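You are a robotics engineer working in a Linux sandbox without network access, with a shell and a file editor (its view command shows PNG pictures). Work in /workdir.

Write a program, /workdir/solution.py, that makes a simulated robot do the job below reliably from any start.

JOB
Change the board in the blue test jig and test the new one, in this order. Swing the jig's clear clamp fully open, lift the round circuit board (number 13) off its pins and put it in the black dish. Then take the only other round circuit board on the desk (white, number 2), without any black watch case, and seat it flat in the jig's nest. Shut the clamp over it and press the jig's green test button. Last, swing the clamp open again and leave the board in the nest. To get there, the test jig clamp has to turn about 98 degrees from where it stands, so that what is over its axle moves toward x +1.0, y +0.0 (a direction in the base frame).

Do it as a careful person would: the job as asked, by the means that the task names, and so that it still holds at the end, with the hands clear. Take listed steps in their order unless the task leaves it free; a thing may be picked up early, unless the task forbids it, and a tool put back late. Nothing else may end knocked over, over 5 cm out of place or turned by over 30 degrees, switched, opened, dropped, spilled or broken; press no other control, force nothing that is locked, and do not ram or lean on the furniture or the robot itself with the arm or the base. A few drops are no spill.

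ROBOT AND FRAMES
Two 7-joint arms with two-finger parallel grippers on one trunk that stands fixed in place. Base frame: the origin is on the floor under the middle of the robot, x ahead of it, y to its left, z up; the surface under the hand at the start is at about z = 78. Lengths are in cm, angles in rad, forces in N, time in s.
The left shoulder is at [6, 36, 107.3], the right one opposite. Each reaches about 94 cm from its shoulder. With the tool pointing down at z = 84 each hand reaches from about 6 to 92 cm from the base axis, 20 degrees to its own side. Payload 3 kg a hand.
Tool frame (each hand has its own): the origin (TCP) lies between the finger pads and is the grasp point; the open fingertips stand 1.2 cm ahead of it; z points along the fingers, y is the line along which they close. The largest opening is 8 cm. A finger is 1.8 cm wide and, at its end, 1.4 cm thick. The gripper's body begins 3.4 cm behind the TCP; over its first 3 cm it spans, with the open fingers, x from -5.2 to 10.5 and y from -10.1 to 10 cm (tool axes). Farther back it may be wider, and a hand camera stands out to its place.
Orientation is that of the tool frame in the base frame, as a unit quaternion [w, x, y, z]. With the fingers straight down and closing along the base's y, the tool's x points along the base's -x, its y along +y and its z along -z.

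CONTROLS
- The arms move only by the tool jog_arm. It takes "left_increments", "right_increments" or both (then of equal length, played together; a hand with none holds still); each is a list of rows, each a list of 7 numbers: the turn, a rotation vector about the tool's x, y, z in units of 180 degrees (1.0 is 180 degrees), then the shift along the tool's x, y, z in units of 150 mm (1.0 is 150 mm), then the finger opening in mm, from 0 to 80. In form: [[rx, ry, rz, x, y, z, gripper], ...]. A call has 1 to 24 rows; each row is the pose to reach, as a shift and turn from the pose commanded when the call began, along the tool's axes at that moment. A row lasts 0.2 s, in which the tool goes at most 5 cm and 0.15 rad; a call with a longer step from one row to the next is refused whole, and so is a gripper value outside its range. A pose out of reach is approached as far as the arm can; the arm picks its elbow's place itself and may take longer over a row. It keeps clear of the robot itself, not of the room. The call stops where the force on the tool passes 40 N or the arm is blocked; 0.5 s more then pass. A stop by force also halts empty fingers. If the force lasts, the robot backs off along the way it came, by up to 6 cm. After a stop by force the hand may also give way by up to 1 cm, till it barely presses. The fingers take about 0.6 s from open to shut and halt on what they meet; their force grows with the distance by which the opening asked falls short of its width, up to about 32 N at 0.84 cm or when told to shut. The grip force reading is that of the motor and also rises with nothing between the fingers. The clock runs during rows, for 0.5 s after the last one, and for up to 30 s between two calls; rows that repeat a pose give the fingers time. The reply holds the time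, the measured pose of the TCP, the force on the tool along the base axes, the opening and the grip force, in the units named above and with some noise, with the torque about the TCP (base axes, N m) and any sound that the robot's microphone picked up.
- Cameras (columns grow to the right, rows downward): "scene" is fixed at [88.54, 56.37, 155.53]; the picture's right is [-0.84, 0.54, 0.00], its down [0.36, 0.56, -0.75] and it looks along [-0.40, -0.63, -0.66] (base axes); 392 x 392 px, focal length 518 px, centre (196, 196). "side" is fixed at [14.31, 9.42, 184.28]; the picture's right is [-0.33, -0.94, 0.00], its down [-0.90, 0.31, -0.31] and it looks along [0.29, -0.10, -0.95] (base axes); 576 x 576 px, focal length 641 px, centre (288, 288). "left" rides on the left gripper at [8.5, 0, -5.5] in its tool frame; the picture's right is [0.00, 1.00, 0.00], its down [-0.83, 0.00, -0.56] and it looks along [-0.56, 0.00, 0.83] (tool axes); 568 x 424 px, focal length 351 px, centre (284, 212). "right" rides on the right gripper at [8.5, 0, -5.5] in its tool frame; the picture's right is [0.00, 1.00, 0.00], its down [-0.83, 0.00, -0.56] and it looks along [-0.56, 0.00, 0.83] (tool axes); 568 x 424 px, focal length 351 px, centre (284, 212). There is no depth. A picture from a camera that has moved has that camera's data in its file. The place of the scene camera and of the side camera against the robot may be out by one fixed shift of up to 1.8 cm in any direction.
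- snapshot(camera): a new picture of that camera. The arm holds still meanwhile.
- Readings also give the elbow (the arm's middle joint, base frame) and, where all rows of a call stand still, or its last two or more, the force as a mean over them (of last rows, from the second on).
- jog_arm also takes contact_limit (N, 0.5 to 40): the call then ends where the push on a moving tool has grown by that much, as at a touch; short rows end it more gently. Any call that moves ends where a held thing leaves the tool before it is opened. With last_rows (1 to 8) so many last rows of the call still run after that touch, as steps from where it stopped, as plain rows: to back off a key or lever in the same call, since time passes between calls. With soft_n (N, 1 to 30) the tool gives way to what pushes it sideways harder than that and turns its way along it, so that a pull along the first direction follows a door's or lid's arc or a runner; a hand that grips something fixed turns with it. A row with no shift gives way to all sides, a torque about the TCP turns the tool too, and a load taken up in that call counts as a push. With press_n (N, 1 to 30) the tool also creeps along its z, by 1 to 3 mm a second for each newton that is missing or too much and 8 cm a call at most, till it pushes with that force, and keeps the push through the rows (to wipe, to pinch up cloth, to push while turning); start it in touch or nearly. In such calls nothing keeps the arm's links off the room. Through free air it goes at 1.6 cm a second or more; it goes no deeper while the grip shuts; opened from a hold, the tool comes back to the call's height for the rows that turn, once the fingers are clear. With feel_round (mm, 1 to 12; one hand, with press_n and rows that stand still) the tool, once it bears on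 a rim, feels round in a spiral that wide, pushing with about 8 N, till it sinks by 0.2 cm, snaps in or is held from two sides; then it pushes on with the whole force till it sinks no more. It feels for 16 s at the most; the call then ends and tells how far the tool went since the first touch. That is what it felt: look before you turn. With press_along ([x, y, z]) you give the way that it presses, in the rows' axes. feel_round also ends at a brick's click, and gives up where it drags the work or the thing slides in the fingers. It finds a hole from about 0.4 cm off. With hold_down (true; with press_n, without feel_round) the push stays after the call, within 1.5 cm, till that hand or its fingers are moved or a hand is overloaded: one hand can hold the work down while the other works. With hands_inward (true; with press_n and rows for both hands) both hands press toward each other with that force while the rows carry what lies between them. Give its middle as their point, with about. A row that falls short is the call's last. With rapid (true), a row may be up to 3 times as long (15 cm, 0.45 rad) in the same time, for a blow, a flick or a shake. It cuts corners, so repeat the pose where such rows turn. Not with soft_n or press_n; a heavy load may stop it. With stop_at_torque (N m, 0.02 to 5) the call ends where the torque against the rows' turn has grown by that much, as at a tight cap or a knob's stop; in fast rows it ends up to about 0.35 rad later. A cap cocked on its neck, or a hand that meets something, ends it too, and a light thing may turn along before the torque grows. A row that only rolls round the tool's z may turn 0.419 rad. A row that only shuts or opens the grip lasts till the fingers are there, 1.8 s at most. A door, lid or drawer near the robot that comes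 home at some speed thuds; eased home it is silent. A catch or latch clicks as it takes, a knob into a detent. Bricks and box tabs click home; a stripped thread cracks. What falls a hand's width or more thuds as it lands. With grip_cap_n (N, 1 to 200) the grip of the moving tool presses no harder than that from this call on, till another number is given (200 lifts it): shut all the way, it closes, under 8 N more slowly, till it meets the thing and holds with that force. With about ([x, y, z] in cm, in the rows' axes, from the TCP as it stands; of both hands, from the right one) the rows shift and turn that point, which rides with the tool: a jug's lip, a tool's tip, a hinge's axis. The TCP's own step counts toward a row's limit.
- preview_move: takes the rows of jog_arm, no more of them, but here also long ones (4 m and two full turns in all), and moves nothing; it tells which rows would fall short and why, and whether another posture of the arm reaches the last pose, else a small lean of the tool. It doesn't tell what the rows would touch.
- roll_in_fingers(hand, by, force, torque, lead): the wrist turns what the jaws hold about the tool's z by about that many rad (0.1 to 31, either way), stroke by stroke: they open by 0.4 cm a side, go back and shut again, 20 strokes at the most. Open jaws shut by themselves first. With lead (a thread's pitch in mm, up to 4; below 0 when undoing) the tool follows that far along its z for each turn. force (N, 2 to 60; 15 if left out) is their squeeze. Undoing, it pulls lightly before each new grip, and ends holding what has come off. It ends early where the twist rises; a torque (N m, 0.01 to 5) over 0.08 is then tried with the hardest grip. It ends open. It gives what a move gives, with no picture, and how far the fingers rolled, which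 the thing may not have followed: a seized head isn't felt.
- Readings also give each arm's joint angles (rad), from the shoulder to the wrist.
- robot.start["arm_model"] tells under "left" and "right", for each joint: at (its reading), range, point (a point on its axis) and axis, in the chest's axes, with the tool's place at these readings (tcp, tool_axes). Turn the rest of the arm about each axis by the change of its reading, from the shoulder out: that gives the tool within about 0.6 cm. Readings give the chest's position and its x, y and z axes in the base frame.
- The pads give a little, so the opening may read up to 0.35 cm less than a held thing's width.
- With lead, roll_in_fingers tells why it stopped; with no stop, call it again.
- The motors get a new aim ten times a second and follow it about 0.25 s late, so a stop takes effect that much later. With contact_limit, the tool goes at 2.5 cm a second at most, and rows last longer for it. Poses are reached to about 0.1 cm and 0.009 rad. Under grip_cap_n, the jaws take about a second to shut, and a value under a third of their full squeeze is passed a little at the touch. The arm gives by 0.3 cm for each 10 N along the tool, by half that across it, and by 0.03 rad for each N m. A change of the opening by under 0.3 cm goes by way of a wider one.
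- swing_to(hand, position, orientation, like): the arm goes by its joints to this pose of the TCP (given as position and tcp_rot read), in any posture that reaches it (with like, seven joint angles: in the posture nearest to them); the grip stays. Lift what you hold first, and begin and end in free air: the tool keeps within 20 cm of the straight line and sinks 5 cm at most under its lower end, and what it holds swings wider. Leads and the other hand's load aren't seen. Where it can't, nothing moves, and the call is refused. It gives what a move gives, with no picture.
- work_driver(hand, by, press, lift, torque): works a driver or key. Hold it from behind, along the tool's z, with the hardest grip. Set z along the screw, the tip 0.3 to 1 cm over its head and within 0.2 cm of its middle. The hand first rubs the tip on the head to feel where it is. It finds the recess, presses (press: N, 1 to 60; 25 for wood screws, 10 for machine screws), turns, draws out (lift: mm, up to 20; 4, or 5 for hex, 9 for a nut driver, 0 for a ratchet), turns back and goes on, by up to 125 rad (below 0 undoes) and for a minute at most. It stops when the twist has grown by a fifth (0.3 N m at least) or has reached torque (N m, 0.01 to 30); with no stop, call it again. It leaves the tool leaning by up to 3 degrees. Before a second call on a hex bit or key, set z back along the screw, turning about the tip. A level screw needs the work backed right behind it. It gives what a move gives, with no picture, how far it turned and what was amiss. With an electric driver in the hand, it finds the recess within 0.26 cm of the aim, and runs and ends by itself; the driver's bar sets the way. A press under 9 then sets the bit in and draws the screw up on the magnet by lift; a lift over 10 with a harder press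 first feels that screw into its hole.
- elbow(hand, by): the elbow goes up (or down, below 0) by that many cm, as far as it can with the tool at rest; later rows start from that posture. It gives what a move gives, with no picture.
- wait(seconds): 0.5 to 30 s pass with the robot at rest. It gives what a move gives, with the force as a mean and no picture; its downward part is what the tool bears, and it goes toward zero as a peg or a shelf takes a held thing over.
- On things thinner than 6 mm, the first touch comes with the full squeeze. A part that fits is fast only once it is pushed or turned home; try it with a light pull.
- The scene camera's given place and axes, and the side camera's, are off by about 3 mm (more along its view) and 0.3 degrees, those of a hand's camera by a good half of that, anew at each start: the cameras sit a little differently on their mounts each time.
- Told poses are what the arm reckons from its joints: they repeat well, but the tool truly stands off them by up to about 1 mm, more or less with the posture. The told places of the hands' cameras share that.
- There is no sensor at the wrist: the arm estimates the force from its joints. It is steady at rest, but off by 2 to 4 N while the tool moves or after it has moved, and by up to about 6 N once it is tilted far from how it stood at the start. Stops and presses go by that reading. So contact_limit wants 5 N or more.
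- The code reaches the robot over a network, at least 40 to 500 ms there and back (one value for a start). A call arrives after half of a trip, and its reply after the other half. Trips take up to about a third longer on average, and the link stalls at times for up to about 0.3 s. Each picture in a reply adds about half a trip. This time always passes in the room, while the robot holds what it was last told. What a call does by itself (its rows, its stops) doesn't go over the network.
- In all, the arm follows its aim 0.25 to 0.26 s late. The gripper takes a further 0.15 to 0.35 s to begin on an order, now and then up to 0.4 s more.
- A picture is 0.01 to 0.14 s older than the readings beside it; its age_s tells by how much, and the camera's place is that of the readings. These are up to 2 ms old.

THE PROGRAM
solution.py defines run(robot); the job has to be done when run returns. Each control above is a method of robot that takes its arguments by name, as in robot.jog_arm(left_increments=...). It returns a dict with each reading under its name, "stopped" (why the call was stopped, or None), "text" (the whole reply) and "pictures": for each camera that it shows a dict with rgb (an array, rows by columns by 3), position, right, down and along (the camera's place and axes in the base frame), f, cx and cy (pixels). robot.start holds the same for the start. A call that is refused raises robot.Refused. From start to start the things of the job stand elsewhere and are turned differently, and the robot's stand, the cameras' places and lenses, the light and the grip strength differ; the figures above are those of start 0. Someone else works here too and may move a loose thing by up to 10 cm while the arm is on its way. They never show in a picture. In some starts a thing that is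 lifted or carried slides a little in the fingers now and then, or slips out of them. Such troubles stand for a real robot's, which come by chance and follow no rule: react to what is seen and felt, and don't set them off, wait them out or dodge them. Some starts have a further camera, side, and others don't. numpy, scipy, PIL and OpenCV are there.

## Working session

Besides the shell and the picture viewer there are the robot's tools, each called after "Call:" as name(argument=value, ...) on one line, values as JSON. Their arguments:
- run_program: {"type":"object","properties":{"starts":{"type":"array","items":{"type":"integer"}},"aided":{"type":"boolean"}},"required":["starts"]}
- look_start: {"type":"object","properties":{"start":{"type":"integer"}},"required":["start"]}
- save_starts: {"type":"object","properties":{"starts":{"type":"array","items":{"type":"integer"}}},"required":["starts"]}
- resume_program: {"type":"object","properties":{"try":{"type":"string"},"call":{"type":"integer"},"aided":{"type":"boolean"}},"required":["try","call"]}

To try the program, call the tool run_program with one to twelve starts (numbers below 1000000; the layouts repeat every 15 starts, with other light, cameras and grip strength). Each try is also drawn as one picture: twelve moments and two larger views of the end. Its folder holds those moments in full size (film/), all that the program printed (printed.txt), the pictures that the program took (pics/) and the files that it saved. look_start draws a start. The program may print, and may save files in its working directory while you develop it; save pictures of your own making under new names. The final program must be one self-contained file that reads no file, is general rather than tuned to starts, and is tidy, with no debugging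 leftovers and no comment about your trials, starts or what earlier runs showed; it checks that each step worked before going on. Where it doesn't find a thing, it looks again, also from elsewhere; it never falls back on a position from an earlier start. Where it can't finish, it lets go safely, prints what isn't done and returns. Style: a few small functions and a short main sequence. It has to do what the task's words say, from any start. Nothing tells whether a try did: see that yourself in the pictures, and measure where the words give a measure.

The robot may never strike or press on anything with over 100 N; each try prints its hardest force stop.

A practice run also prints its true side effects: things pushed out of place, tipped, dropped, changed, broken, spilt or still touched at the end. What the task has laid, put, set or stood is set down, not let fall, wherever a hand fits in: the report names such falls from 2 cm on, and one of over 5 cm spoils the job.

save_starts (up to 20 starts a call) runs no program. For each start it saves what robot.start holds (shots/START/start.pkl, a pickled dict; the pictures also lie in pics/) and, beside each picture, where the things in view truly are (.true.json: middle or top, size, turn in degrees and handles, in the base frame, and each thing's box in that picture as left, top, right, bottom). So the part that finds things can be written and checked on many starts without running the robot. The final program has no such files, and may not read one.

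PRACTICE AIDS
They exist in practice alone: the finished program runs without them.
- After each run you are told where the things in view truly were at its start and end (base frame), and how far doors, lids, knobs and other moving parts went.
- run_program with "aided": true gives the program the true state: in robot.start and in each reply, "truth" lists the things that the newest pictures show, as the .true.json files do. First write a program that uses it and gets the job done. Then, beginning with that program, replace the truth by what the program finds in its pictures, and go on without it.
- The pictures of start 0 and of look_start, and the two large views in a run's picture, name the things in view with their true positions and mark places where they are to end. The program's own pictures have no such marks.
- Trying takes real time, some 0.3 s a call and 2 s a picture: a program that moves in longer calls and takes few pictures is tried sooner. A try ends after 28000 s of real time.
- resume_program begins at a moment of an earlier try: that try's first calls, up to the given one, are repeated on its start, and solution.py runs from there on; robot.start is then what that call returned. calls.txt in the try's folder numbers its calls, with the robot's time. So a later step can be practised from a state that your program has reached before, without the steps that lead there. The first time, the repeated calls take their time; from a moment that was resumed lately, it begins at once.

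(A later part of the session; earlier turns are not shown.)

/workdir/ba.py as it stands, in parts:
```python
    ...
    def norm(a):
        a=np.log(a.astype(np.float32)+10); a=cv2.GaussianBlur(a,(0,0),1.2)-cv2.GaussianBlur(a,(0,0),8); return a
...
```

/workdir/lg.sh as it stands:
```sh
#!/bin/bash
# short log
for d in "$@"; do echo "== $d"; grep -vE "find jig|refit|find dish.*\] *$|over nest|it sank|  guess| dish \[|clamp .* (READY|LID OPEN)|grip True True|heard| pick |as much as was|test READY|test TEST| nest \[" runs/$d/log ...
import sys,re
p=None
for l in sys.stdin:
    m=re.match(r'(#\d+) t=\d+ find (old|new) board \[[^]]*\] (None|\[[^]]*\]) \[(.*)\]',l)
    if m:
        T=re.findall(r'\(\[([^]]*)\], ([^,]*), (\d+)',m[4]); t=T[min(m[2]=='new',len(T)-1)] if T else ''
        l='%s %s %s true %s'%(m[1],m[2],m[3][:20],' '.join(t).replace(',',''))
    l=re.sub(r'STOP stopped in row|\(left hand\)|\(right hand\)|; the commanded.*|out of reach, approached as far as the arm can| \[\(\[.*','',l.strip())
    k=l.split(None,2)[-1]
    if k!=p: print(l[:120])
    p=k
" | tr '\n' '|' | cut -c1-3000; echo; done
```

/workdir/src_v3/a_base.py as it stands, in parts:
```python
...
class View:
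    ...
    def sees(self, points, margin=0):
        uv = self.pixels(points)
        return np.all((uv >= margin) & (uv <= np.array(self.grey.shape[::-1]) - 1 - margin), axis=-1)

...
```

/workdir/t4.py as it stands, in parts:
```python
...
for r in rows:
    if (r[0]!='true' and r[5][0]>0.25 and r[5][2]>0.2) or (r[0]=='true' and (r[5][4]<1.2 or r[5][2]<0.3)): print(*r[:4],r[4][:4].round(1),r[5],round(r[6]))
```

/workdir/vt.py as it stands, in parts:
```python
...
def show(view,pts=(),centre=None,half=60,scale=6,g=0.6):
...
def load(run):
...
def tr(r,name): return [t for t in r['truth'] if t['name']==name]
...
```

Call:
run_program(starts=[10,14,0], aided=true)

```text
start 10: the program ran to its end; ended at 852 s after 368 calls; force stops 0; side effects: none; picture: runs/028_start10/film.png
truly, at the start (base frame, cm): test jig clamp middle [66.7, 16.5, 83.7], turned to 0.0 degrees (shut 0.0, open 100.0); circuit board middle [66.7, 16.5, 82.5], turned -90.0 degrees; parts dish middle [35.0, 28.1, 79.2], turned 123.0 degrees; circuit board middle [74.6, -15.7, 79.5], turned -90.0 degrees; test jig nest top [66.7, 16.5, 82.0], turned -90.0 degrees; test jig test button middle [58.4, 13.5, 82.1], slid to -0.0 (shut 0.0, open 0.2); charger power switch middle [53.7, 44.9, 81.7], slid to 0.0 (shut 0.0, open 1.2); test jig power switch middle [54.5, 12.9, 82.7], slid to 1.2 (shut 0.0, open 1.2); test jig erase button middle [58.4, 9.1, 82.1], slid to -0.0 (shut 0.0, open 0.2); charger middle [56.5, 36.5, 79.7], turned -90.0 degrees; twin-tip probe middle [68.0, 39.9, 78.6], turned -90.0 degrees; multimeter dial middle [73.1, 53.5, 82.1], turned to 0.0 degrees (shut 0.0, open 120.0); test jig flash button middle [58.4, 17.9, 82.1], slid to -0.0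 (shut 0.0, open 0.2); test jig middle [61.5, 13.5, 80.9], turned -90.0 degrees; probe lead middle [73.4, 43.5, 78.7]; wristwatch middle [67.1, -15.2, 80.2], turned -90.0 degrees
truly, at the end (base frame, cm): test jig clamp middle [71.1, 16.5, 87.1], turned to 100.0 degrees (shut 0.0, open 100.0); circuit board middle [52.5, 22.5, 78.9], turned 163.0 degrees; parts dish middle [35.0, 28.1, 79.2], turned 123.0 degrees; circuit board middle [74.6, -15.7, 79.5], turned -90.0 degrees; test jig nest top [66.7, 16.5, 82.0], turned -90.0 degrees; test jig test button middle [58.4, 13.5, 82.1], slid to -0.0 (shut 0.0, open 0.2); charger power switch middle [53.7, 44.9, 81.7], slid to 0.0 (shut 0.0, open 1.2); charger middle [56.5, 36.5, 79.7], turned -90.0 degrees; top gift box lid middle [73.2, -44.5, 94.5], turned to -0.0 degrees (shut 0.0, open 150.0); top gift box middle [73.5, -44.6, 91.8], turned -96.0 degrees; build list middle [56.0, -25.7, 78.0], its own corners [[51.8, -14.5, 78.0], [48.9, -35.3, 78.0], [60.3, -36.9, 78.0], [63.2, -16.1, 78.0]], 100% lying open; middle gift box lid middle [73.6, -44.1, 89.0], turned to -0.0 degrees (shut 0.0, open 150.0); test jig flash button middle [58.4, 17.9, 82.1], slid to -0.0 (shut 0.0, open 0.2); test jig power switch middle [54.5, 12.9, 82.7], slid to 1.2 (shut 0.0, open 1.2); middle gift box middle [73.9, -44.1, 86.3], turned -94.0 degrees; twin-tip probe middle [68.0, 39.9, 78.6], turned -90.0 degrees
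truly, parts that move: test jig clamp turns from 0 (shut) to 100 (open) degrees: 0 at the start, 0 to 100 on the way, 100 at the end; test jig test button slides from 0 (shut) to 2 (open) mm: -0 at the start, -0 to -0 on the way, -0 at the end; charger power switch slides from 0 (shut) to 12 (open) mm: 0 at the start, 0 to 0 on the way, 0 at the end; test jig power switch slides from 0 (shut) to 12 (open) mm: 12 at the start, 12 to 12 on the way, 12 at the end; test jig erase button slides from 0 (shut) to 2 (open) mm: -0 at the start, -0 to -0 on the way, -0 at the end; multimeter dial turns from 0 (shut) to 120 (open) degrees: 0 at the start, 0 to 0 on the way, 0 at the end; test jig flash button slides from 0 (shut) to 2 (open) mm: -0 at the start, -0 to -0 on the way, -0 at the end; bottom gift box lid turns from 0 (shut) to 150 (open) degrees: -0 at the start, -0 to -0 on the way, -0 at the end
Stopped: the old board is nowhere to be seen. Not done: put the old board in the dish; seat the new board; shut the clamp; press the test button; open the clamp again

start 14: the program ran to its end; ended at 1893 s after 974 calls; force stops 1, the hardest at 40 N; side effects: board was dropped, not set down; picture: runs/028_start14/film.png
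truly, at the start (base frame, cm): test jig clamp middle [66.7, 16.5, 83.7], turned to 0.0 degrees (shut 0.0, open 100.0); circuit board middle [66.7, 16.5, 82.5], turned -90.0 degrees; parts dish middle [41.4, 20.1, 79.2], turned 67.0 degrees; circuit board middle [74.6, -15.7, 79.5], turned -90.0 degrees; test jig nest top [66.7, 16.5, 82.0], turned -90.0 degrees; test jig test button middle [58.4, 13.5, 82.1], slid to -0.0 (shut 0.0, open 0.2); wristwatch middle [67.1, -15.2, 80.2], turned -90.0 degrees; first part of the stud strap middle [68.2, -11.6, 79.6], turned to -0.3 degrees (shut -40.0, open 40.0); first part of the holed strap middle [69.4, -17.7, 79.6], turned to 0.3 degrees (shut -40.0, open 40.0); second part of the holed strap middle [71.4, -16.7, 79.2], turned to 0.4 degrees (shut -40.0, open 40.0); second part of the stud strap middle [70.2, -10.5, 79.1], turned to -0.1 degrees (shut -40.0, open 40.0); third part of the holed strap middle [72.6, -14.6, 79.0], turned to 0.1 degrees (shut -40.0, open 40.0); last part of the holed strap middle [73.1, -12.0, 79.0], turned to -0.0 degrees (shut -40.0, open 40.0); third part of the stud strap middle [72.5, -10.5, 78.9], turned to 0.1 degrees (shut -40.0, open 40.0); last part of the stud strap middle [74.7, -11.1, 78.9], turned to 0.0 degrees (shut -40.0, open 40.0); watch case middle [75.2, -15.8, 78.6], turned 6.0 degrees
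truly, at the end (base frame, cm): test jig clamp middle [71.1, 16.6, 87.1], turned to 99.7 degrees (shut 0.0, open 100.0); circuit board middle [41.5, 20.1, 78.8], turned -88.0 degrees; parts dish middle [41.4, 20.1, 79.2], turned 67.0 degrees; circuit board middle [75.2, -12.4, 79.0], turned -168.0 degrees; test jig nest top [66.8, 16.6, 82.0], turned -90.0 degrees; test jig test button middle [58.5, 13.6, 82.1], slid to -0.0 (shut 0.0, open 0.2); charger middle [56.5, 36.5, 79.7], turned -90.0 degrees; top gift box lid middle [72.7, -45.2, 94.5], turned to -0.0 degrees (shut 0.0, open 150.0); top gift box middle [73.0, -45.2, 91.8], turned -98.0 degrees; build list middle [56.0, -25.7, 78.0], its own corners [[51.8, -14.5, 78.0], [48.9, -35.3, 78.0], [60.3, -36.9, 78.0], [63.2, -16.1, 78.0]], 100% lying open; middle gift box lid middle [73.4, -44.4, 89.0], turned to -0.0 degrees (shut 0.0, open 150.0); test jig flash button middle [58.4, 18.0, 82.1], slid to -0.0 (shut 0.0, open 0.2); test jig power switch middle [54.6, 12.9, 82.7], slid to 1.2 (shut 0.0, open 1.2); middle gift box middle [73.7, -44.5, 86.3], turned -95.0 degrees; twin-tip probe middle [68.0, 39.9, 78.6], turned -90.0 degrees; bottom gift box lid middle [73.2, -44.3, 83.4], turned to -0.0 degrees (shut 0.0, open 150.0)
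truly, parts that move: test jig clamp turns from 0 (shut) to 100 (open) degrees: 0 at the start, 0 to 100 on the way, 99.7 at the end; test jig test button slides from 0 (shut) to 2 (open) mm: -0 at the start, -0 to -0 on the way, -0 at the end; first part of the stud strap turns from -40 (shut) to 40 (open) degrees: -0.3 at the start, -0.3 to -0.1 on the way, -0.1 at the end; first part of the holed strap turns from -40 (shut) to 40 (open) degrees: 0.3 at the start, 0.3 to 0.4 on the way, 0.4 at the end; second part of the holed strap turns from -40 (shut) to 40 (open) degrees: 0.4 at the start, 0.4 to 0.4 on the way, 0.4 at the end; second part of the stud strap turns from -40 (shut) to 40 (open) degrees: -0.1 at the start, -0.1 to 0.2 on the way, 0.2 at the end; third part of the holed strap turns from -40 (shut) to 40 (open) degrees: 0.1 at the start, -0 to 0.1 on the way, -0 at the end; last part of the holed strap turns from -40 (shut) to 40 (open) degrees: -0 at the start, -0.2 to -0 on the way, -0.2 at the end
Stopped: 12 tries to seat the new board failed. Not done: seat the new board; shut the clamp; press the test button; open the clamp again

start 0: the program ran to its end; ended at 1196 s after 544 calls; force stops 0; side effects: board was dropped, not set down; picture: runs/028_start0/film.png
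truly, at the start (base frame, cm): test jig clamp middle [66.7, 11.5, 83.7], turned to 0.0 degrees (shut 0.0, open 100.0); circuit board middle [66.7, 11.5, 82.5], turned -90.0 degrees; parts dish middle [30.3, -4.6, 79.2], turned 9.0 degrees; circuit board middle [74.6, -20.7, 79.5], turned -90.0 degrees; test jig nest top [66.7, 11.5, 82.0], turned -90.0 degrees; test jig test button middle [58.4, 8.5, 82.1], slid to -0.0 (shut 0.0, open 0.2); charger power switch middle [53.7, 39.9, 81.7], slid to 0.0 (shut 0.0, open 1.2); charger middle [56.5, 31.5, 79.7], turned -90.0 degrees; wristwatch middle [67.1, -20.2, 80.2], turned -90.0 degrees; test jig flash button middle [58.4, 12.9, 82.1], slid to -0.0 (shut 0.0, open 0.2); first part of the stud strap middle [68.2, -16.7, 79.6], turned to -0.3 degrees (shut -40.0, open 40.0); first part of the holed strap middle [69.4, -22.8, 79.6], turned to 0.3 degrees (shut -40.0, open 40.0); twin-tip probe middle [68.0, 34.9, 78.6], turned -90.0 degrees; second part of the stud strap middle [70.2, -15.5, 79.1], turned to -0.1 degrees (shut -40.0, open 40.0); second part of the holed strap middle [71.4, -21.8, 79.2], turned to 0.4 degrees (shut -40.0, open 40.0); third part of the holed strap middle [72.6, -19.7, 79.0], turned to 0.1 degrees (shut -40.0, open 40.0)
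truly, at the end (base frame, cm): test jig clamp middle [71.1, 11.5, 87.1], turned to 100.0 degrees (shut 0.0, open 100.0); circuit board middle [30.5, -4.3, 78.8], turned -84.0 degrees; parts dish middle [30.2, -4.7, 79.2], turned 9.0 degrees; circuit board middle [66.5, -14.8, 78.4], turned -69.0 degrees; test jig nest top [66.7, 11.5, 82.0], turned -90.0 degrees; test jig test button middle [58.4, 8.5, 82.1], slid to -0.0 (shut 0.0, open 0.2); charger power switch middle [53.7, 39.9, 81.7], slid to 0.0 (shut 0.0, open 1.2); charger middle [56.5, 31.5, 79.7], turned -90.0 degrees; build list middle [56.0, -30.7, 78.0], its own corners [[51.8, -19.5, 78.0], [48.9, -40.3, 78.0], [60.3, -41.9, 78.0], [63.2, -21.1, 78.0]], 100% lying open; top gift box lid middle [73.2, -49.5, 94.5], turned to -0.0 degrees (shut 0.0, open 150.0); top gift box middle [73.4, -49.6, 91.8], turned -96.0 degrees; middle gift box lid middle [73.6, -49.1, 89.0], turned to -0.0 degrees (shut 0.0, open 150.0); twin-tip probe middle [68.0, 34.9, 78.6], turned -90.0 degrees; test jig flash button middle [58.4, 12.9, 82.1], slid to -0.0 (shut 0.0, open 0.2); middle gift box middle [73.8, -49.1, 86.3], turned -94.0 degrees; wristwatch middle [66.8, -19.7, 80.1], turned -99.0 degrees
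truly, parts that move: test jig clamp turns from 0 (shut) to 100 (open) degrees: 0 at the start, 0 to 100 on the way, 100 at the end; test jig test button slides from 0 (shut) to 2 (open) mm: -0 at the start, -0 to -0 on the way, -0 at the end; charger power switch slides from 0 (shut) to 12 (open) mm: 0 at the start, 0 to 0 on the way, 0 at the end; test jig flash button slides from 0 (shut) to 2 (open) mm: -0 at the start, -0 to -0 on the way, -0 at the end; first part of the stud strap turns from -40 (shut) to 40 (open) degrees: -0.3 at the start, -12.2 to 5 on the way, -2.6 at the end; first part of the holed strap turns from -40 (shut) to 40 (open) degrees: 0.3 at the start, -5.3 to 1.2 on the way, 1.2 at the end; second part of the stud strap turns from -40 (shut) to 40 (open) degrees: -0.1 at the start, -13.6 to 15.4 on the way, 1.1 at the end; second part of the holed strap turns from -40 (shut) to 40 (open) degrees: 0.4 at the start, 0.1 to 4.9 on the way, 2.4 at the end
Stopped: the new board is nowhere to be seen. Not done: seat the new board; shut the clamp; press the test button; open the clamp again
```

```bash
cd /workdir && ./lg.sh 028_start10 028_start14 028_start0
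```

```text
== 028_start10
#6 t=41    left hand : row 11 (row 11: the arm is stretched; short by 0.5 cm and 0.0|#10 old [66.69 16.46 82.54 9 true 66.7 16.5 82.5 -90.0 0|#11 t=72   STOP EMULATED SLIP|#14 old [61.3 18.56 82.71 75 true 61.5 18.5 82.4 -105.0 0|#15 t=110   STOP EMULATED SLIP|#17 old None true 52.5 22.5 78.9 163.0 150|#23 t=171    left hand : row 12 (row 12: the arm is stretched; short by 1.6 cm and 0.0|#24 old None true 52.5 22.5 78.9 163.0 150|#52 t=395    left hand : row 1 (row 1: the arm is stretched; short by 1.9 cm and 0.0 ra|#53 t=401    left hand : row 1 (row 1: the arm is stretched; short by 1.8 cm and 0.0 ra|#54 old [ 87.73 45.53 77.19  true 52.5 22.5 78.9 163.0 150|#56 t=420    left hand : row 1 (row 1: the arm is stretched; short by 2.0 cm and 0.0 ra|#57 old [ 88.12 45.47 76.61  true 52.5 22.5 78.9 163.0 150|#57 t=422    left hand : row 2 (row 2: the arm is stretched; short by 1.1 cm and 0.0 ra|#60 t=431    left hand : row 11 (row 11: the arm is stretched; short by 0.5 cm and 0.0|#62 t=440    left hand : row 16 (row 16: the arm is stretched; short by 0.7 cm and 0.0|#63 t=446    left hand : row 1 (row 1: the arm is stretched; short by 1.8 cm and 0.0 ra|#64 old [ 87.86 45.52 76.91  true 52.5 22.5 78.9 163.0 150|#65 t=459    left hand : row 1 (row 1: the arm is stretched; short by 2.0 cm and 0.0 ra|#66 t=465    left hand : row 1 (row 1: the arm is stretched; short by 1.7 cm and 0.0 ra|#67 old [ 87.9  45.55 76.87  true 52.5 22.5 78.9 163.0 150|#68 t=477    left hand : row 1 (row 1: the arm is stretched; short by 2.1 cm and 0.0 ra|#69 t=484    left hand : row 1 (row 1: the arm is stretched; short by 1.8 cm and 0.0 ra|#70 old [ 87.95 45.48 77.1 - true 52.5 22.5 78.9 163.0 150|#71 t=494    left hand : row 16 (row 16: the arm is stretched; short by 0.4 cm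 and 0.0|#73 old [ 87.36 45.52 77.95  true 52.5 22.5 78.9 163.0 150|#74 t=511 grip False False 2.35 [0.05 0.03 1.32]|#75 t=522    left hand : row 2 (row 2: the arm is stretched; short by 0.5 cm and 0.087|#75 t=523 grip False False 3.75 [-0.  0.72 2.71]|#78 old None true 52.5 22.5 78.9 163.0 150|#93 t=668    left hand : row 7 (row 7: the arm is stretched; short by 0.8 cm and 0.0 ra|#94 old None true 52.5 22.5 78.9 163.0 150|

== 028_start14
#3 t=20    3 : the held thing left the tool|#9 old [66.69 16.59 82.52 9 true 66.7 16.6 82.5 -90.0 0|#14 old [41.51 20.08 78.72 9 true 41.5 20.1 78.8 -88.0 0|#18 new [ 74.75 -15.77 79.39 true 74.6 -15.7 79.5 -90.0 0|#20 t=152   STOP EMULATED SLIP|#21 new None true 75.2 -12.4 79.0 -168.0 142|#27 t=198    left hand : row 14 (row 14: the arm is stretched; short by 2.2 cm and 0.01|#28 t=202    left hand : row 1 (row 1: the arm is stretched; short by 3.1 cm and 0.017|#29 new None true 75.2 -12.4 79.0 -168.0 142|#30 t=215    left hand : row 1 (row 1: the arm is stretched; short by 0.6 cm and 0.0 ra|#32 new [ 75.56 42.83 78.32  true 75.2 -12.4 79.0 -168.0 142|#34 t=235 grip False False 2.25 [-0.1  0.11 2.04]|#37 new None true 75.2 -12.4 79.0 -168.0 142|#43 t=304    left hand : row 14 (row 14: the arm is stretched; short by 2.7 cm and 0.01|#44 t=308    left hand : row 1 (row 1: the arm is stretched; short by 3.0 cm and 0.017|#45 new None true 75.2 -12.4 79.0 -168.0 142|#50 t=359    left hand : row 5 (row 5: the arm is stretched; short by 0.8 cm and 0.0 ra|#51 t=362    left hand : row 1 (row 1: the arm is stretched; short by 3.0 cm and 0.0 ra|#52 new None true 75.2 -12.4 79.0 -168.0 142|#55 new [ 76.  42.74 77.68 - true 75.2 -12.4 79.0 -168.0 142|#57 t=401 grip False False 3.75 [0.09 0.08 0.82]|#60 new None true 75.2 -12.4 79.0 -168.0 142|#66 t=456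    left hand : row 14 (row 14: the arm is stretched; short by 2.5 cm and 0.01|#67 new None true 75.2 -12.4 79.0 -168.0 142|#69 t=478    left hand : row 5 (row 5: the arm is stretched; short by 0.4 cm and 0.017|#70 new None true 75.2 -12.4 79.0 -168.0 142|#94 t=654    left hand : row 14 (row 14: the arm is stretched; short by 2.7 cm and 0.03|#95 t=658    left hand : row 1 (row 1: the arm is stretched; short by 3.0 cm and 0.017|#96 new None true 75.2 -12.4 79.0 -168.0 142|#97 t=672    left hand : row 2 (row 2: the arm is stretched; short by 2.9 cm and 0.0 ra|#99 new None true 75.2 -12.4 79.0 -168.0 142|#108 new [ 72.17  8.02 84.9 - true 75.2 -12.4 79.0 -168.0 142|#112 new None true 75.2 -12.4 79.0 -168.0 142|#129 t=895    4 : the force on the tool passed its limit at 40 N (the readings|#130 new None true 75.2 -12.4 79.0 -168.0 142|#144 t=994    left hand : row 12 (row 12: the arm is stretched; short by 1.2 cm and 0.0|#145 new None true 75.2 -12.4 79.0 -168.0 142|#146 t=1008    left hand : row 1 (row 1: the arm is stretched; short by 0.5 cm and 0.0 ra|#147 new [98.95 40.53 78.7 76 true 75.2 -12.4 79.0 -168.0 142|#148 t=1019    left hand : row 11 (row 11: the arm is stretched; short by 0.8 cm and 0.0|#149 new None true 75.2 -12.4 79.0 -168.0 142|#155 t=1064    left hand : row 14 (row 14: the arm is stretched; short by 2.8 cm and 0.03|#156 new None true 75.2 -12.4 79.0 -168.0 142|#158 t=1082    left hand : row 5 (row 5: the arm is stretched; short by 3.6 cm and 0.122|#159 new [94.9 40.82 82.1 45. true 75.2 -12.4 79.0 -168.0 142|#161 t=1096    left hand : row 5 (row 5: the arm is stretched; short by 0.0 cm and 0.087|#

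== 028_start0
#9 old [66.76 11.66 82.47 8 true 66.7 11.5 82.5 -90.0 0|#10 t=88   STOP EMULATED SLIP|#13 old [52.98 5.31 82.61 93 true 53.1 5.2 82.4 -86.0 0|#14 t=136   STOP EMULATED SLIP|#17 old [46.35 2.44 78.58 92 true 46.4 2.3 78.4 -88.0 0|#18 t=176    3 : the held thing left the tool|#18 t=180 grip True False 3.70 [-0.  -0.04 0. ]|#21 old [46.69 2.77 78.42 90 true 46.7 2.7 78.4 -90.0 0|#22 t=229   STOP EMULATED SLIP|#25 old [39.13 -0.75 78.42 9 true 39.1 -0.8 78.4 -90.0 0|#26 t=278   STOP EMULATED SLIP|#29 old [30.58 -4.26 78.76 9 true 30.5 -4.3 78.8 -84.0 0|#33 new [ 74.58 -20.65 79.59 true 74.6 -20.7 79.5 -90.0 0|#35 t=366   STOP EMULATED SLIP|#38 new [ 72.37 -1.25 84.02  true 72.5 -12.2 78.5 -79.0 1|#40 t=408 grip True False 3.70 [0.02 0.01 0.01]|#42 new [ 72.59 -12.24 78.25 true 72.5 -12.2 78.5 -79.0 1|#44 t=453 grip False False 2.23 [-0.02 0.39 0.45]|#45 t=482    6 : the held thing left the tool|#47 new [ 72.32 -12.07 78.52 true 72.4 -12.1 78.5 -79.0 1|#49 t=519 grip False False 2.30 [0.11 0.3 0.75]|#50 t=539 grip False False 3.70 [ 0.09 -0.21 0.54]|#51 t=559 grip False False 2.37 [-0.04 0.05 0.6 ]|#53 new [ 72.35 -12.06 78.52 true 72.4 -12.1 78.5 -79.0 1|#55 t=623   STOP EMULATED SLIP|#57 new None true 66.5 -14.8 78.4 -69.0 180|#63 t=706    left hand : row 12 (row 12: the arm is stretched; short by 1.4 cm and 0.0|#64 t=714    left hand : row 1 (row 1: the arm is stretched; short by 3.5 cm and 0.0 ra|#65 t=716    left hand : row 1 (row 1: the arm is stretched; short by 2.0 cm and 0.0 ra|#66 new None true 66.5 -14.8 78.4 -69.0 180|#69 t=747    right hand : row 7 (row 7: the arm is stretched; short by 0.9 cm and 0.0 r|#70 t=758    right hand : row 1 (row 1: the arm is stretched; short by 3.2 cm and 0.0 r|#71 new [ 93.58 -51.87 78.46 true 66.5 -14.8 78.4 -69.0 180|#72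 t=769    right hand : row 17 (row 17: the arm is stretched; short by 1.0 cm and 0.0|#74 new None true 66.5 -14.8 78.4 -69.0 180|#80 t=835    left hand : row 17 (row 17: the arm is stretched; short by 1.6 cm and 0.01|#81 t=840    left hand : row 1 (row 1: the arm is stretched; short by 3.0 cm and 0.017|#82 new None true 66.5 -14.8 78.4 -69.0 180|#86 t=889    left hand : row 5 (row 5: the arm is stretched; short by 2.2 cm and 0.0 ra|#87 new None true 66.5 -14.8 78.4 -69.0 180|#102 t=1023    left hand : row 12 (row 12: the arm is stretched; short by 1.5 cm and 0.0|#103 t=1029    left hand : row 1 (row 1: the arm is stretched; short by 3.0 cm and 0.0 ra|#104 new None true 66.5 -14.8 78.4 -69.0 180|
```

```bash
cd /workdir && cat > t1.py <<'E'
from vt import *
ims=[]
for run,i,k in (('028_start14',20,1),('028_start10',15,0),('028_start0',55,1),('027_start10',11,0),('027_start13',51,1)):
    R=load(run); best=[]
    for j in range(i,min(len(R),i+70)):
        B=tr(R[j],'circuit board')
        t=[t for t in B if t['tilt']>100]
        if t and R[j]['cam'] in('left','right'):
            v=R[j]['v']; p=np.array(t[0]['centre'])
            if v.sees(p,30): best.append((np.linalg.norm(v.origin-p),j,t[0]))
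    best.sort(key=lambda b:b[0]); print(run,[(round(b[0]),b[1]) for b in best[:6]],best[0][2])
    col=[]
    for d,j,t in (best+best)[:2]:
        col.append(cv2.resize(show(R[j]['v'],[],t['centre'],half=int(1150/d),scale=6,g=0.8),(300,300)))
    ims.append(np.vstack(col))
cv2.imwrite('o.png',np.uint8(np.hstack(ims))[...,::-1])
E
python3 t1.py
```

```text
028_start14 [(26, 20), (34, 73), (34, 49), (35, 72), (37, 70), (37, 47)] {'name': 'circuit board', 'centre': [75.2, -12.4, 79.0], 'size': [3.5, 3.5, 0.8], 'yaw': -168.0, 'tilt': 142, 'foot_top_z': [77.3, 80.8]}
028_start10 [(27, 16), (27, 24), (36, 61), (36, 67), (36, 64), (36, 15)] {'name': 'circuit board', 'centre': [52.5, 22.5, 78.9], 'size': [3.5, 3.5, 0.8], 'yaw': 163.0, 'tilt': 150, 'foot_top_z': [77.4, 80.4]}
028_start0 [(29, 118), (29, 117), (30, 107), (31, 116), (33, 85), (33, 68)] {'name': 'circuit board', 'centre': [66.5, -14.8, 78.4], 'size': [3.5, 3.5, 0.8], 'yaw': -69.0, 'tilt': 180, 'foot_top_z': [78.0, 78.8]}
027_start10 [(26, 25), (27, 12), (28, 28), (29, 47)] {'name': 'circuit board', 'centre': [61.7, 19.9, 82.4], 'size': [3.5, 3.5, 0.8], 'yaw': 9.0, 'tilt': 180, 'foot_top_z': [82.0, 82.8]}
027_start13 [(31, 84), (32, 106), (32, 80), (36, 51), (37, 103), (38, 78)] {'name': 'circuit board', 'centre': [69.9, -8.2, 78.4], 'size': [3.5, 3.5, 0.8], 'yaw': 94.0, 'tilt': 180, 'foot_top_z': [78.0, 78.8]}
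```

View /workdir/o.png

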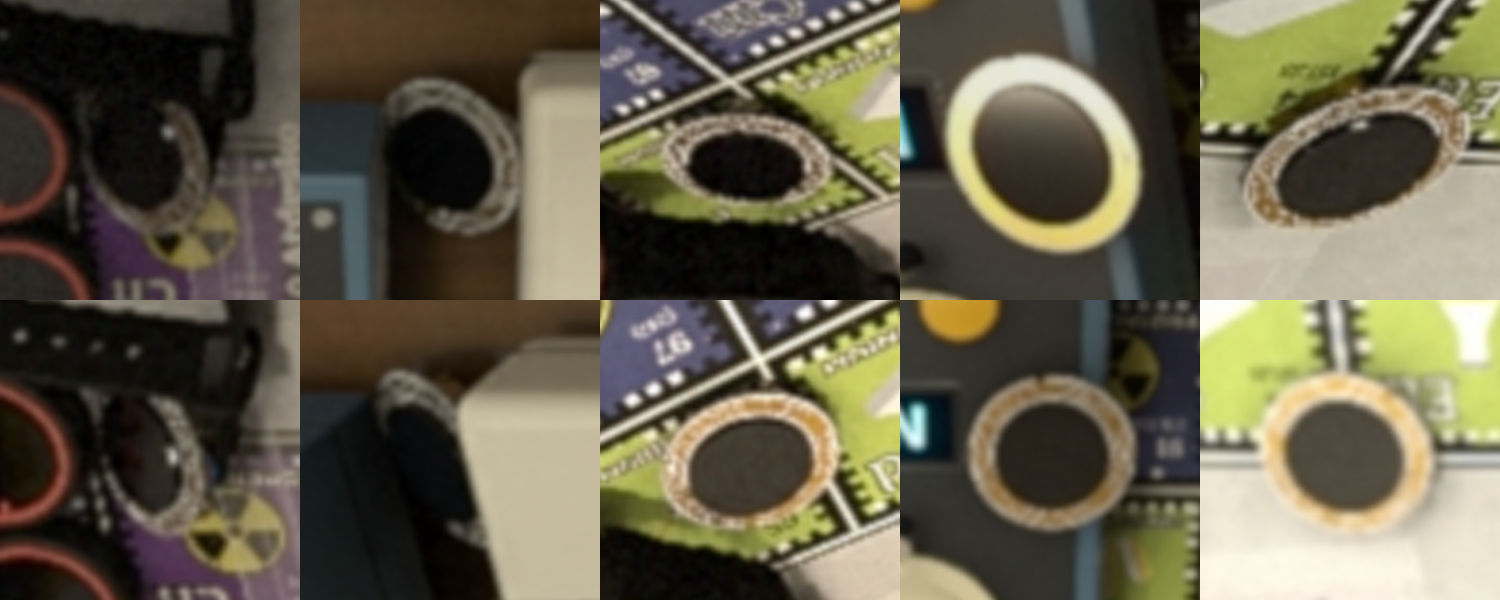

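```bash
cd /workdir && sed -i "s/if (r\[0\]!='true' and r\[5\]\[0\]>0.25.*): print/if (r[0]=='false' and r[5][0]>0.3 and r[5][2]>0.2 and r[5][4]>0.7) or (r[0]=='true' and (r[5][4]<1.3 or r[5][0]<0.5)): print/; s/r\[4\]\[:4\].round(1)/r[4].round(1)/" t4.py && python3 t4.py; python3 - <<'E'
import pickle,numpy as np
out=pickle.load(open('/workdir/cand.pkl','rb'))
T=[max(s+l/2 for t,s,l in rows if t) for run,i,b,cam,d,rows in out if d<50]
F=[s+l/2 for run,i,b,cam,d,rows in out if d<50 for t,s,l in rows if not t]
print(np.sort(T)[:10].round(2),np.sort(F)[::-1][:25].round(2))
T=[(round(d),round(max([s+l/2 for t,s,l in rows if t]+[0]),2),round(max([s+l/2 for t,s,l in rows if not t]+[0]),2)) for run,i,b,cam,d,rows in out if d>50];print(np.array(T).T)
E
grep -B3 "passed its limit" runs/028_start14/log.txt | cut -c1-150; grep -A2 "passed its limit" runs/028_start14/log.txt | tail -2| cut -c1-150;  head -5 runs/028_start14/log.txt | cut -c1-150
```

```text
old true 50 min [0.48 0.08 0.22 0.4  1.33] q10 [0.51 0.21 0.29 0.49 1.4 ] max [0.68 0.75 0.57 1.18 1.8 ]
old other 31 min [0.4  0.05 0.02 0.38 1.59] q10 [0.42 0.06 0.02 0.43 1.62] max [0.57 0.24 0.32 0.87 1.74]
old false 14 min [  0.07   0.02   0.01   0.23 -12.12] q10 [ 0.09  0.05  0.08  0.28 -6.32] max [0.53 0.47 0.38 0.43 1.71]
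new true 62 min [0.58 0.14 0.3  0.42 1.3 ] q10 [0.63 0.23 0.43 0.48 1.39] max [0.71 0.75 0.78 1.   1.72]
new other 75 min [0.36 0.03 0.07 0.93 1.7 ] q10 [0.38 0.07 0.09 0.98 1.71] max [0.46 0.17 0.21 1.22 1.8 ]
new false 121 min [  0.05   0.     0.     0.1  -15.77] q10 [ 0.15  0.05  0.04  0.2  -4.26] max [0.63 0.61 0.59 0.46 1.61]
false old 025_start11 29 [64.9 14.3 81.6 71.5  0.   0. ] [0.45 0.26 0.29 0.43 1.71] 20
true old 027_start12 34 [31.8 -4.7 78.9 89.8  0.2 -3.4] [0.48 0.16 0.31 1.02 1.78] 20
false new 028_start0 37 [ 72.4  -1.2  84.  -33.9  14.9   8.2] [0.38 0.15 0.54 0.18 1.04] 19
false new 028_start0 70 [ 93.6 -51.9  78.5  55.7  -3.9 -18.6] [0.53 0.06 0.39 0.22 0.95] 32
false new 028_start0 118 [ 59.9  -4.7  77.6 -32.3 -21.9 -16.3] [0.39 0.09 0.27 0.3  0.73] 21
false old 028_start10 53 [ 87.7  45.5  77.2 -24.8   2.7  -3.2] [0.41 0.23 0.31 0.31 1.39] 26
false old 028_start10 56 [ 88.1  45.5  76.6 -22.7  -3.4  -8.5] [0.39 0.25 0.32 0.28 1.4 ] 23
false old 028_start10 63 [ 87.9  45.5  76.9 -24.5   1.6  -5.1] [0.41 0.23 0.32 0.3  1.39] 26
false old 028_start10 66 [ 87.9  45.6  76.9 -24.1   0.8  -2.7] [0.41 0.23 0.29 0.32 1.37] 26
false old 028_start10 69 [ 88.   45.5  77.1 -24.9 -15.9  -2.9] [0.42 0.21 0.31 0.29 1.35] 26
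false old 028_start10 72 [ 87.4  45.5  78.  -26.    2.1  -3.2] [0.38 0.21 0.38 0.23 1.26] 21
false new 028_start14 31 [ 75.6  42.8  78.3 -48.8 -18.6  10.3] [0.3  0.18 0.46 0.34 1.17] 20
false new 028_start14 54 [ 76.   42.7  77.7 -44.7  -9.1  24.7] [0.3  0.1  0.39 0.39 1.2 ] 18
false new 028_start14 98 [ 75.8  42.9  78.2 -48.  -19.3  26. ] [0.31 0.1  0.43 0.34 0.76] 20
false new 028_start14 104 [ 74.9  11.4  79.6 -32.3 -11.9   9.1] [0.46 0.09 0.33 0.39 0.76] 19
false new 028_start14 107 [ 72.2   8.   84.9 -46.8 -14.5 -10.8] [0.41 0.16 0.41 0.29 1.06] 17
false new 028_start14 126 [ 74.8  11.4  79.7 -32.9 -12.9   6.9] [0.45 0.07 0.34 0.41 0.81] 19
false new 028_start14 146 [ 99.   40.5  78.7  76.6   7.4 -14.6] [0.44 0.02 0.23 0.4  1.42] 32
false new 028_start14 158 [ 94.9  40.8  82.1  45.4  -8.5 -19.4] [0.44 0.11 0.36 0.34 1.09] 24
false new 028_start14 170 [98.3 40.6 78.8 62.4  5.2 -8.3] [0.36 0.13 0.24 0.38 1.47] 31
false new 028_start14 182 [98.6 40.5 78.8 72.2  5.1 -6.8] [0.38 0.08 0.28 0.41 1.49] 31
false new 028_start14 226 [ 75.8  42.7  77.8 -35.8   4.3   6.2] [0.35 0.14 0.3  0.35 1.33] 19
false new 028_start14 241 [ 75.9  42.6  77.5 -45.9   0.4   0.6] [0.3  0.12 0.34 0.36 0.8 ] 19
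false new 028_start14 251 [ 75.8  42.7  77.8 -35.3   5.1   5.7] [0.34 0.14 0.3  0.36 1.3 ] 19
false new 028_start14 255 [ 75.7  42.6  77.8 -34.    3.9  -5.2] [0.3  0.15 0.31 0.37 1.56] 19
false new 028_start14 276 [ 72.3  11.9  84.2 -39.8   3.8  12.7] [0.41 0.22 0.38 0.32 0.99] 17
[2.06 2.13 2.14 2.18 2.23 2.28 2.29 2.29 2.33 2.35] [1.98 1.93 1.92 1.92 1.92 1.91 1.91 1.91 1.91 1.91 1.9  1.88 1.88 1.88
 1.85 1.85 1.83 1.82 1.8  1.8  1.79 1.79 1.78 1.76 1.75]
[[140.          84.         138.          92.         123.
  104.         131.         102.         121.          98.
  115.          90.         157.         100.         157.
   97.         155.          96.         112.          90.        ]
 [  0.           2.30999994   1.25999999   2.58999991   2.8599999
    0.           0.           0.           2.9000001    2.72000003
    2.61999989   0.           2.49000001   0.           1.66999996
    0.           1.55999994   1.48000002   3.08999991   0.        ]
 [  2.72000003   2.25999999   2.72000003   2.11999989   2.8499999
    2.74000001   2.72000003   2.5999999    2.94000006   2.50999999
    2.5          2.74000001   2.58999991   2.48000002   2.5999999
    1.50999999   2.57999992   1.52999997   3.01999998   2.31999993]]
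#126 t=877   guess [ 73.03  2.67 82.84 -23.76] [ 72.96  3.09 82.92 -36.09] [-2.34 1.61] [0.16 0.04 0.03 0.24]
#127 t=882   guess [ 74.62 11.5  79.82 -35.9 ] [ 74.8  11.45 79.74 -32.88] [-12.9  6.91] [0.45 0.07 0.35 0.41]
#127 t=882 find new board [ 74.27 10.74 80.19 -41.42] None [([41.5, 20.1, 78.8], -88.0, 0) ([75.2, -12.4, 79.0], -168.0, 142)]
#129 t=895   STOP stopped in row 4 (left hand): the force on the tool passed its limit at 40 N (the readings
#130 t=895   guess [ 75.1  11.33 78.92 -35.48] [ 75.04 11.36 79.37 -37.91] [-17.38 16.13] [0.45 0.12 0.37 0.38]
#130 t=895 find new board [ 73.03  7.97 83.94 -41.82] None [([41.5, 20.1, 78.8], -88.0, 0) ([75.2, -12.4, 79.0], -168.0, 142)]
#3 t=8 find jig [66.46 16.93 82.43 1.5 ] [66.69 16.51 82.35 0.15] 
#3 t=8 clamp -1.00 READY
#3 t=20   STOP stopped in row 3 (left hand): the held thing left the tool; the commanded pose is now the 
#4 t=36 find jig [66.69 16.51 82.35 0.15] [66.72 16.63 82.35 0.4 ] 
#4 t=36 clamp 100.00 LID OPEN
```

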